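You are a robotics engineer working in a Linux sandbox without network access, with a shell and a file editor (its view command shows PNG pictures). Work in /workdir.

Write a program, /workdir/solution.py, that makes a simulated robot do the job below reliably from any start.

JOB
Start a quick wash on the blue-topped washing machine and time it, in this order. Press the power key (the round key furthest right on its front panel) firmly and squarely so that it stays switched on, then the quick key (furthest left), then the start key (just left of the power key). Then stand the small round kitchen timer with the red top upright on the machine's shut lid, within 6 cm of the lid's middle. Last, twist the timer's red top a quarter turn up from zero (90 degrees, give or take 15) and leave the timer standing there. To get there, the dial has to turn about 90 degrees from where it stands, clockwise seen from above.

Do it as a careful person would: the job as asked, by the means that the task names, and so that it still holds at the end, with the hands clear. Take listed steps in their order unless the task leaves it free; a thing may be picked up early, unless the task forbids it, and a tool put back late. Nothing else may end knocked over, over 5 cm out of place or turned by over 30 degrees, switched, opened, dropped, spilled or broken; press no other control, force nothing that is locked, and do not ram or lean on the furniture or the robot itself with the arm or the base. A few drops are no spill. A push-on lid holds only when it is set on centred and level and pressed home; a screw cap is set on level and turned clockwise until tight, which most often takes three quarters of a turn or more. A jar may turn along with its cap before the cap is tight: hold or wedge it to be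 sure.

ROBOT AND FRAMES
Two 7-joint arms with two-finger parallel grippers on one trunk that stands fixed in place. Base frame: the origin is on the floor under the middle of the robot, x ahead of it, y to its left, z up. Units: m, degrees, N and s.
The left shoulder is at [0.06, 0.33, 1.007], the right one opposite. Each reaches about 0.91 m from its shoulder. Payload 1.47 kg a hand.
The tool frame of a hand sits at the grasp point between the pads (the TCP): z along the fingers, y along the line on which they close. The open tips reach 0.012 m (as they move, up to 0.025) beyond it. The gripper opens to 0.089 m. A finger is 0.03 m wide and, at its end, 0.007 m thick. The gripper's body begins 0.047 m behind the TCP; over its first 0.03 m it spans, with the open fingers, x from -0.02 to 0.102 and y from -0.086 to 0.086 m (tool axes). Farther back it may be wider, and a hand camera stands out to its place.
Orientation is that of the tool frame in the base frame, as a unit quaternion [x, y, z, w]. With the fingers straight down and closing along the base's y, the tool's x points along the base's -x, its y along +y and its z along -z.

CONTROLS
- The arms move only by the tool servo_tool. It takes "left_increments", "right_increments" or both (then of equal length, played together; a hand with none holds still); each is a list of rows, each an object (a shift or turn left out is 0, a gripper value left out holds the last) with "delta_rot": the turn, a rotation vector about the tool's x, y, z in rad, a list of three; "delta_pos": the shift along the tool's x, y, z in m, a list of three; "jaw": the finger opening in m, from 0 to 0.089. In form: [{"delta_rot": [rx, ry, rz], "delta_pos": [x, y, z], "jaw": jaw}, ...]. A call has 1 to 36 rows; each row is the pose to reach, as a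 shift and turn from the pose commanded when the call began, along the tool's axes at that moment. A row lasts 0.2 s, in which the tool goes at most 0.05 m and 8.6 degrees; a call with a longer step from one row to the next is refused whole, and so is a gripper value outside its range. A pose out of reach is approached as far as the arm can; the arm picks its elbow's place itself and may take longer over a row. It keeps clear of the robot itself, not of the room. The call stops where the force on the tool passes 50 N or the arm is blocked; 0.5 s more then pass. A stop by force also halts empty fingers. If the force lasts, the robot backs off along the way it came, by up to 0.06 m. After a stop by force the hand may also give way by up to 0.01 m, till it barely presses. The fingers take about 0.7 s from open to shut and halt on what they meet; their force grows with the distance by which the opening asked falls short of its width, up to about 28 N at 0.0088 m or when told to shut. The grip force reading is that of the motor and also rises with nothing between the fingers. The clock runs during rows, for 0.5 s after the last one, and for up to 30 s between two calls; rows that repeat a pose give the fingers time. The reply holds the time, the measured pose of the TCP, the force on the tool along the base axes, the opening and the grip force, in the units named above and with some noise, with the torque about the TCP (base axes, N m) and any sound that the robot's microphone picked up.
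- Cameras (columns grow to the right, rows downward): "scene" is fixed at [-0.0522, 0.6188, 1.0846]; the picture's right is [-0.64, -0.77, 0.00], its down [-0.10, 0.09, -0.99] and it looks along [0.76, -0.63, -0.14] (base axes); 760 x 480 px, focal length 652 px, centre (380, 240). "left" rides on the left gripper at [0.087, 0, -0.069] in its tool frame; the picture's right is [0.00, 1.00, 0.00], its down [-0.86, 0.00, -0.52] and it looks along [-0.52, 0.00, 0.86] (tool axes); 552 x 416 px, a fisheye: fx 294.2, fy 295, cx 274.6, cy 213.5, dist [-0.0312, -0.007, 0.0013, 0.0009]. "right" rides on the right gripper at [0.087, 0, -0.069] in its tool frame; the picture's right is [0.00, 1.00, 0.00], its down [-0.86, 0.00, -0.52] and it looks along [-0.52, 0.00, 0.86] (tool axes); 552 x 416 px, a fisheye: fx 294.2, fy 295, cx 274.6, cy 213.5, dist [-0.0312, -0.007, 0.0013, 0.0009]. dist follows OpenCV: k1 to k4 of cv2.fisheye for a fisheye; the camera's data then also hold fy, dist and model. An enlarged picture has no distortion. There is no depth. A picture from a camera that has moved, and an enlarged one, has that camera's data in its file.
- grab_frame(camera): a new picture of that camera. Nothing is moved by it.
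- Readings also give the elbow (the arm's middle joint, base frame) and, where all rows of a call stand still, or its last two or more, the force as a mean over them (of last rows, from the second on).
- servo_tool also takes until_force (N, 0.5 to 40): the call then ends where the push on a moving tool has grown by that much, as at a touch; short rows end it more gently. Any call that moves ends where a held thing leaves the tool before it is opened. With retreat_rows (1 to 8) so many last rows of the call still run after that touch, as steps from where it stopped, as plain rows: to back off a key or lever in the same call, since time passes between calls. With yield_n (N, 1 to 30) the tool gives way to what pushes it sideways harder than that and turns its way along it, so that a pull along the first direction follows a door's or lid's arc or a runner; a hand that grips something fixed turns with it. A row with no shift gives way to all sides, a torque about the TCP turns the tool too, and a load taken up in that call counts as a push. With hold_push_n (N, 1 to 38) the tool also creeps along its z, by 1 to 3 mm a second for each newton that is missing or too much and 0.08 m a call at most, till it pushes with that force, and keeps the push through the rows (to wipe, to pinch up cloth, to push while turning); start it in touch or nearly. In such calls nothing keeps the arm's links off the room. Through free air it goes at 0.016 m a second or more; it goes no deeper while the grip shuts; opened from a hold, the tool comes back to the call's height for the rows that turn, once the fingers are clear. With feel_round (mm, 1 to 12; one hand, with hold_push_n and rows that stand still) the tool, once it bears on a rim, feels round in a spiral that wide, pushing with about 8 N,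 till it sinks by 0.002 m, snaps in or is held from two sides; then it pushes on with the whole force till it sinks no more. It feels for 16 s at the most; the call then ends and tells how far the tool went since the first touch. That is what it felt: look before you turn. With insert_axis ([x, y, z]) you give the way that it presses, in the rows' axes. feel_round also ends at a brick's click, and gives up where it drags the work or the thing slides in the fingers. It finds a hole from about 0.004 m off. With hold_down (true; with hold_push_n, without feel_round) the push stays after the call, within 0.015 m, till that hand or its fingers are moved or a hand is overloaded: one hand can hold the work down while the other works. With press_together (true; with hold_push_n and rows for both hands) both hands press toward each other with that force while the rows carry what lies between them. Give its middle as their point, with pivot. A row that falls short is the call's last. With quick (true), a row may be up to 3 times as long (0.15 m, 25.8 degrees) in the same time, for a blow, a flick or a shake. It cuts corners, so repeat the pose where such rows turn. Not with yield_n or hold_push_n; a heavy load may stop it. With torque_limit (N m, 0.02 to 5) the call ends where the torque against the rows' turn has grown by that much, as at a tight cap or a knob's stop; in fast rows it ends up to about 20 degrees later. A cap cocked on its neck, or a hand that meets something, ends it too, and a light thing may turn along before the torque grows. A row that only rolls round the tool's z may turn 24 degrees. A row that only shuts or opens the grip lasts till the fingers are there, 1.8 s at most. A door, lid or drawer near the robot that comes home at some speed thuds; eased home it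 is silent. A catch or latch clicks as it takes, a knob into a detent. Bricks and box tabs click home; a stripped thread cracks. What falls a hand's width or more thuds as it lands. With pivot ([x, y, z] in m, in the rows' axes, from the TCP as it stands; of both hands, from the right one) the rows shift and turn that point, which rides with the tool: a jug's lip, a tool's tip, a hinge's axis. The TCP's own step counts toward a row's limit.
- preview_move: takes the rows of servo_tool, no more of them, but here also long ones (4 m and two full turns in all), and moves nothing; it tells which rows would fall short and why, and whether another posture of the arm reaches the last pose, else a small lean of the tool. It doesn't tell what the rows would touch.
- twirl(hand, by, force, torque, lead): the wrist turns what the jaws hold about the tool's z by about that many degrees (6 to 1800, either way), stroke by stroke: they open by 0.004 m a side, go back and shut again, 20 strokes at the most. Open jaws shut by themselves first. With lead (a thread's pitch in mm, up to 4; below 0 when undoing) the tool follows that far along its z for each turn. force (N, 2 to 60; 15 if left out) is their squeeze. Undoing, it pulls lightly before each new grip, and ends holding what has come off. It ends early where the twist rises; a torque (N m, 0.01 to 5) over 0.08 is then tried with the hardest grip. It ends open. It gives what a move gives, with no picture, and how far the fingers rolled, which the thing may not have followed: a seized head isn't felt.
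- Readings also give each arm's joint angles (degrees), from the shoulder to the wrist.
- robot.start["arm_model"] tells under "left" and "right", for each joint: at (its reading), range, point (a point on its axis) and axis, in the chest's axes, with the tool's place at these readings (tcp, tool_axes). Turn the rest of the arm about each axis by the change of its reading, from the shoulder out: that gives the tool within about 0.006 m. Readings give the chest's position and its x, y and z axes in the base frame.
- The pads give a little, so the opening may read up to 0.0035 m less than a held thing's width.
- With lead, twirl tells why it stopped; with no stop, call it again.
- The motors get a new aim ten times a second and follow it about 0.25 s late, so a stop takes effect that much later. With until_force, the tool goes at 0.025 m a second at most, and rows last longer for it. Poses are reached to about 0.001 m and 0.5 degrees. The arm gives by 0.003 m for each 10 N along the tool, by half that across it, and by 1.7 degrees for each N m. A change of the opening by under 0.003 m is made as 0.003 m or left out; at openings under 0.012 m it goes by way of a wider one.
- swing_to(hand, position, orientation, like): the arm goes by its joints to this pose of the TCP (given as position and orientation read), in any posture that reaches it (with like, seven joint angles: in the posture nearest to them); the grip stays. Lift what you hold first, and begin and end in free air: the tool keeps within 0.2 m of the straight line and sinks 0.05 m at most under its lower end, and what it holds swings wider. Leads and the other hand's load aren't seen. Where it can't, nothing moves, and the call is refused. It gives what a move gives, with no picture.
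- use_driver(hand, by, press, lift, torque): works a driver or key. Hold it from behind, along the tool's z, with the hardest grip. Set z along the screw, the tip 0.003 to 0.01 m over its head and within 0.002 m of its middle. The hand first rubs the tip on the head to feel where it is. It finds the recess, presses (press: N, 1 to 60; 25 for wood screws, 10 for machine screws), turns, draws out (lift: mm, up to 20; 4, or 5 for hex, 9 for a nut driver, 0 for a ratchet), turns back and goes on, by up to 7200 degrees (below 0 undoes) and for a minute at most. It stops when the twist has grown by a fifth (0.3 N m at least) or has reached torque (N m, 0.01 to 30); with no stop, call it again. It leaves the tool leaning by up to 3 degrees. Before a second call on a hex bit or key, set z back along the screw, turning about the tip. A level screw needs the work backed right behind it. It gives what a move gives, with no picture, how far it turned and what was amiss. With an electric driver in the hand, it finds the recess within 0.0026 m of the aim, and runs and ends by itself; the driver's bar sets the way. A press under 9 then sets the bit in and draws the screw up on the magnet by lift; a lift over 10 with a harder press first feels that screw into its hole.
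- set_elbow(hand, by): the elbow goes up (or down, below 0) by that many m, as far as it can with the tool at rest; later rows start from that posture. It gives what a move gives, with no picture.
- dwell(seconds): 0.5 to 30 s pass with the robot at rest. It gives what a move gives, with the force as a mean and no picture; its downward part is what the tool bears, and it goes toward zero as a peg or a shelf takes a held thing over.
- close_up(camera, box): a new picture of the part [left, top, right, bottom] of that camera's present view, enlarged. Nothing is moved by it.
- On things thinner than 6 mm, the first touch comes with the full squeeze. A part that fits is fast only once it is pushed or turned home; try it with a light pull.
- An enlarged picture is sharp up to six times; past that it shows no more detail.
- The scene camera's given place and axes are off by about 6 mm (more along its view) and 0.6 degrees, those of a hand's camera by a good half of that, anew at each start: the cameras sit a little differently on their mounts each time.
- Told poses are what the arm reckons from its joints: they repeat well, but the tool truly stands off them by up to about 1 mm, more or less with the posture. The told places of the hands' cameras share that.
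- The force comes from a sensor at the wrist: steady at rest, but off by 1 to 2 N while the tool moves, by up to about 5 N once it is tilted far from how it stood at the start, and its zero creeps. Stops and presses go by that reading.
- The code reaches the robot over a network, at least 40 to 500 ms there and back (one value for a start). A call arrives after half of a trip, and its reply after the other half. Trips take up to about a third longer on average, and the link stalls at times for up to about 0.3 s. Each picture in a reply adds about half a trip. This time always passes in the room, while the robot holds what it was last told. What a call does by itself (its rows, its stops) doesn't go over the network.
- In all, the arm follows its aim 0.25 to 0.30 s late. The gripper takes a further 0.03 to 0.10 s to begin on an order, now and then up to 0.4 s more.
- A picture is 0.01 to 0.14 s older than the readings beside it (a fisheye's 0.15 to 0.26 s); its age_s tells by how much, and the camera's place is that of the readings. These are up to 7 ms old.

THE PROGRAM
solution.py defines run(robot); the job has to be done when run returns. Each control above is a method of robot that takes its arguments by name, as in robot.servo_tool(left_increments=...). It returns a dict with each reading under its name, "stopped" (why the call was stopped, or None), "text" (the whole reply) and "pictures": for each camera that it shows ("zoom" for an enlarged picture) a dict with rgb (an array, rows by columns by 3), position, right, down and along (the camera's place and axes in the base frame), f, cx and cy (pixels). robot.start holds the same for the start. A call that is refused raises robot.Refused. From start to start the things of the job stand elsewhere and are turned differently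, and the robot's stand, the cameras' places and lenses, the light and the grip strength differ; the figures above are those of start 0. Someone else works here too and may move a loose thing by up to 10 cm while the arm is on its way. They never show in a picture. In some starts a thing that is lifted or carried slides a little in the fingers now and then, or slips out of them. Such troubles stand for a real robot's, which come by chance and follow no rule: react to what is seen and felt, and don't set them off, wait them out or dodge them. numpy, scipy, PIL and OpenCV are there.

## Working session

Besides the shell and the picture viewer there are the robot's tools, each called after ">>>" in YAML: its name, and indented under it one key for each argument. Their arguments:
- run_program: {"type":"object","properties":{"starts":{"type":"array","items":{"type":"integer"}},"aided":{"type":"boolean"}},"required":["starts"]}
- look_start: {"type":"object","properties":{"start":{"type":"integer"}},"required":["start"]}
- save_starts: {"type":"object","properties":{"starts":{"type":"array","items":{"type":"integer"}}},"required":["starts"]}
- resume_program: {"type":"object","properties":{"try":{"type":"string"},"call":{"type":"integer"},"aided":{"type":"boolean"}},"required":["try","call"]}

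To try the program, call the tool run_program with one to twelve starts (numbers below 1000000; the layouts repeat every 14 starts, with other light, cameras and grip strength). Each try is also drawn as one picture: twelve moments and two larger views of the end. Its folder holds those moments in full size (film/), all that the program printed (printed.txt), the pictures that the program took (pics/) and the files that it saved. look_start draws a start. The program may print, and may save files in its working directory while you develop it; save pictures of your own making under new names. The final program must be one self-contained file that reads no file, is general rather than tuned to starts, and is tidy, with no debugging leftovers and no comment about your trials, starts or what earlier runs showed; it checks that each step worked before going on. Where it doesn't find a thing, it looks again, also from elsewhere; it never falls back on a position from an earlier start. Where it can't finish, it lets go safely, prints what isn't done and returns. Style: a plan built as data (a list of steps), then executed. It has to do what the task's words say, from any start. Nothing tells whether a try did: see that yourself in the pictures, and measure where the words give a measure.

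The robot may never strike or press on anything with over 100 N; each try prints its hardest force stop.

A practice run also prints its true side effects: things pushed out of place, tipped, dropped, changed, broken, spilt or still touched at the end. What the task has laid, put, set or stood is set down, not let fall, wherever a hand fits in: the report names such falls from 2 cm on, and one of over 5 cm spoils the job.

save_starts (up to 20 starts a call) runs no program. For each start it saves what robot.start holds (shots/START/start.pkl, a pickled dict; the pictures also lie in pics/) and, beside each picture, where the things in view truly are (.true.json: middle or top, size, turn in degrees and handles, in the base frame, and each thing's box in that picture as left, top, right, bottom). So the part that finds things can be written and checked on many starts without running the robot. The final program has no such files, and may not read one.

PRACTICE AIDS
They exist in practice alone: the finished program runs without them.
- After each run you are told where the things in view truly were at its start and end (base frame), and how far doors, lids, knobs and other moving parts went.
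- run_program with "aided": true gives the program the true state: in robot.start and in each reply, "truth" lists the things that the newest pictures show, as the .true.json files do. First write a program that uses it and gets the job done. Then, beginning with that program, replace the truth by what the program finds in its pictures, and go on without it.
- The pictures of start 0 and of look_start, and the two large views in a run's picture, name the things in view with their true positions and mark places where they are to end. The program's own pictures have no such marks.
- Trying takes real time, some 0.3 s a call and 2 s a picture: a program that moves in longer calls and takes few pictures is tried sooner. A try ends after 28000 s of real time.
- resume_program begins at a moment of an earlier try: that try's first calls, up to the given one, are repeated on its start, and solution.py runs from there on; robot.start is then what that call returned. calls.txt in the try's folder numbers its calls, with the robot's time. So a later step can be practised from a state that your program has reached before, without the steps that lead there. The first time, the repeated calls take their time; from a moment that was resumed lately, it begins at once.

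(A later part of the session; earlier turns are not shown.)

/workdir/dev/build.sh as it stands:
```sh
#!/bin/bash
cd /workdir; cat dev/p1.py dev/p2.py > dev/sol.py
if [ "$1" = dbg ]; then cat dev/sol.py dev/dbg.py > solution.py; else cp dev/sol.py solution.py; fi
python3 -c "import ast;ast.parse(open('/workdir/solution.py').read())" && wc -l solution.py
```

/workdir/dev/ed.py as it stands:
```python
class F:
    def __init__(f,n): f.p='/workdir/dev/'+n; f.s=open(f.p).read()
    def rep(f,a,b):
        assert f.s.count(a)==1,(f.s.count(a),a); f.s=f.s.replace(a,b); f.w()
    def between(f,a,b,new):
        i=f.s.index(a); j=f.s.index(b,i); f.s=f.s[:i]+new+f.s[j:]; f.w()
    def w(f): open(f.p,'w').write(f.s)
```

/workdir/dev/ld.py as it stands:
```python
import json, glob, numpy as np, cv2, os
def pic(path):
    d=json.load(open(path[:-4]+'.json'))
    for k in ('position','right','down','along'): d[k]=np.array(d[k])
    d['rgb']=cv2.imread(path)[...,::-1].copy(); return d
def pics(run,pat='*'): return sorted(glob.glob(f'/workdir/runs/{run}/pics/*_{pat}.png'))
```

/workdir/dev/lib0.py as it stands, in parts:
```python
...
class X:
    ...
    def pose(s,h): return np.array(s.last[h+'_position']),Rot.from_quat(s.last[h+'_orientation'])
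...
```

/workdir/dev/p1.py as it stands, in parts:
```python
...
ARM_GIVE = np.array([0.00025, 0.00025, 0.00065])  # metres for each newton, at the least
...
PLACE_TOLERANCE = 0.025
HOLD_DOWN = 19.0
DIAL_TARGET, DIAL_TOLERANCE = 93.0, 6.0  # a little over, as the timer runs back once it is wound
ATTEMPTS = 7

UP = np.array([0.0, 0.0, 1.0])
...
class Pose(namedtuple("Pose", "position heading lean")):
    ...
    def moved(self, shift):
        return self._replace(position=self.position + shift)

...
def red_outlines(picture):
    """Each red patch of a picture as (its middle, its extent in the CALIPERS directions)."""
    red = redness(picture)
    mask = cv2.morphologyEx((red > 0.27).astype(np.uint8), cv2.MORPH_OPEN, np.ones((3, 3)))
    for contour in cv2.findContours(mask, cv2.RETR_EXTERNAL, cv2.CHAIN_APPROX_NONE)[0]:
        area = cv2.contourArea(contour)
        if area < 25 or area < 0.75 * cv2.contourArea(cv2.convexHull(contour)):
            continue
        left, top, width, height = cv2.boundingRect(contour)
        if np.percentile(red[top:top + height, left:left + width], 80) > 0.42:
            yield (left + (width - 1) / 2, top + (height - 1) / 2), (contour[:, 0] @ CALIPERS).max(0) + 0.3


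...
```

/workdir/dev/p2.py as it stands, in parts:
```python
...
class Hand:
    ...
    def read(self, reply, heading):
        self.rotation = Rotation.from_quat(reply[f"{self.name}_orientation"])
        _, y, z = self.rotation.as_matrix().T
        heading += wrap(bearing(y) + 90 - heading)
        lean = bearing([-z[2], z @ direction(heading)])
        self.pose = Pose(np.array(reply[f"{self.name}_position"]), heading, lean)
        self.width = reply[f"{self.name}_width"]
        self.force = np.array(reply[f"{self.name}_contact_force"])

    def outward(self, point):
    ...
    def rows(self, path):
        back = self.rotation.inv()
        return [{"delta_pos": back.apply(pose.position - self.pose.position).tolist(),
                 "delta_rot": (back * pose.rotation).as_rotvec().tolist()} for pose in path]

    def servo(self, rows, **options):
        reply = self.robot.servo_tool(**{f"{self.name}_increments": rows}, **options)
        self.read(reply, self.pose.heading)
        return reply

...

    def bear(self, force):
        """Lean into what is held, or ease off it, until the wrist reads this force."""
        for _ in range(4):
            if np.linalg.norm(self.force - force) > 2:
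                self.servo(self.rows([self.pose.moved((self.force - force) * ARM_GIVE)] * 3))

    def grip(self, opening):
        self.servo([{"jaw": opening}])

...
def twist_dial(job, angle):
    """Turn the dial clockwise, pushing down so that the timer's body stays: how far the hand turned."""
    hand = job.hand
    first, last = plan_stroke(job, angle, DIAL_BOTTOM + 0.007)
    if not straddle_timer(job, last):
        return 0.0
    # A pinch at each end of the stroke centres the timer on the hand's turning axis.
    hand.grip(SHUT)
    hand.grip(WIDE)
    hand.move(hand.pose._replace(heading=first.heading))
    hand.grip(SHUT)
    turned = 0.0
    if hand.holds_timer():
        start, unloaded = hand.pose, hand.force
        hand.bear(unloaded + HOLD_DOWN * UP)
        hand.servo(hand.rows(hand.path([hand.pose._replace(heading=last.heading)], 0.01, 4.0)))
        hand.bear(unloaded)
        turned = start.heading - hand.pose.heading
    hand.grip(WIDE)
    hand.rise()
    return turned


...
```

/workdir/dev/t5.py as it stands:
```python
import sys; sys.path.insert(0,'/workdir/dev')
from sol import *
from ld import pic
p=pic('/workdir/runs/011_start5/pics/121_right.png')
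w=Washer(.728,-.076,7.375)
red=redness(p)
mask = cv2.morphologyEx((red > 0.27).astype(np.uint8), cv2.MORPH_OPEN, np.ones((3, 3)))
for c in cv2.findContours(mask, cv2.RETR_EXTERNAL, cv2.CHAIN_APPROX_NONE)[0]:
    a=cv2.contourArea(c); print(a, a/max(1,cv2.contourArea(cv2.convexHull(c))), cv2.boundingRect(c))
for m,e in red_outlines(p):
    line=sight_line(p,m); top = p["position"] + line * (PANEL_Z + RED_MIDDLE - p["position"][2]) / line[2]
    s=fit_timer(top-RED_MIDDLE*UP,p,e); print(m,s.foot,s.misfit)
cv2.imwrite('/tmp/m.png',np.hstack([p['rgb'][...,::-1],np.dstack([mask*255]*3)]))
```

```bash
cd /workdir/dev && cat > e1.py <<'E'
from ed import F
a=F('p1.py'); b=F('p2.py')
a.rep("area < 0.75 * cv2.contourArea","area < 0.4 * cv2.contourArea")
a.rep("HOLD_DOWN = 19.0\n","HOLD_DOWN, PAD_FRICTION = 19.0, 0.75  # the push on the dial, and the most for each newton of grip\n")
a.rep("ATTEMPTS = 7","ATTEMPTS = 8")
b.rep('''        self.width = reply[f"{self.name}_width"]
''','''        self.width = reply[f"{self.name}_width"]
        self.squeeze = reply[f"{self.name}_finger_force"]
''')
b.between('    def bear(self','    def grip(self','''    def bear(self, force):
        """Lean into what is held, or ease off it, until the wrist reads this force or the fingers slide."""
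        lowest = self.pose.position[2] - 0.001
        for _ in range(4):
            if np.linalg.norm(self.force - force) > 2 and self.pose.position[2] > lowest:
                self.servo(self.rows([self.pose.moved((self.force - force) * ARM_GIVE)] * 3))

''')
b.rep("hand.bear(unloaded + HOLD_DOWN * UP)","hand.bear(unloaded + min(HOLD_DOWN, PAD_FRICTION * hand.squeeze) * UP)")
E
python3 e1.py && ./build.sh dbg && python3 t5.py
```

```text
973 solution.py
6.0 1.0 (497, 238, 3, 4)
21.0 0.8235294117647058 (65, 201, 7, 8)
3429.5 0.7434424452633861 (434, 192, 66, 89)
(466.5, 236.0) [ 0.73331594 -0.07730583  0.88183822] 0.0003512883955062161
```

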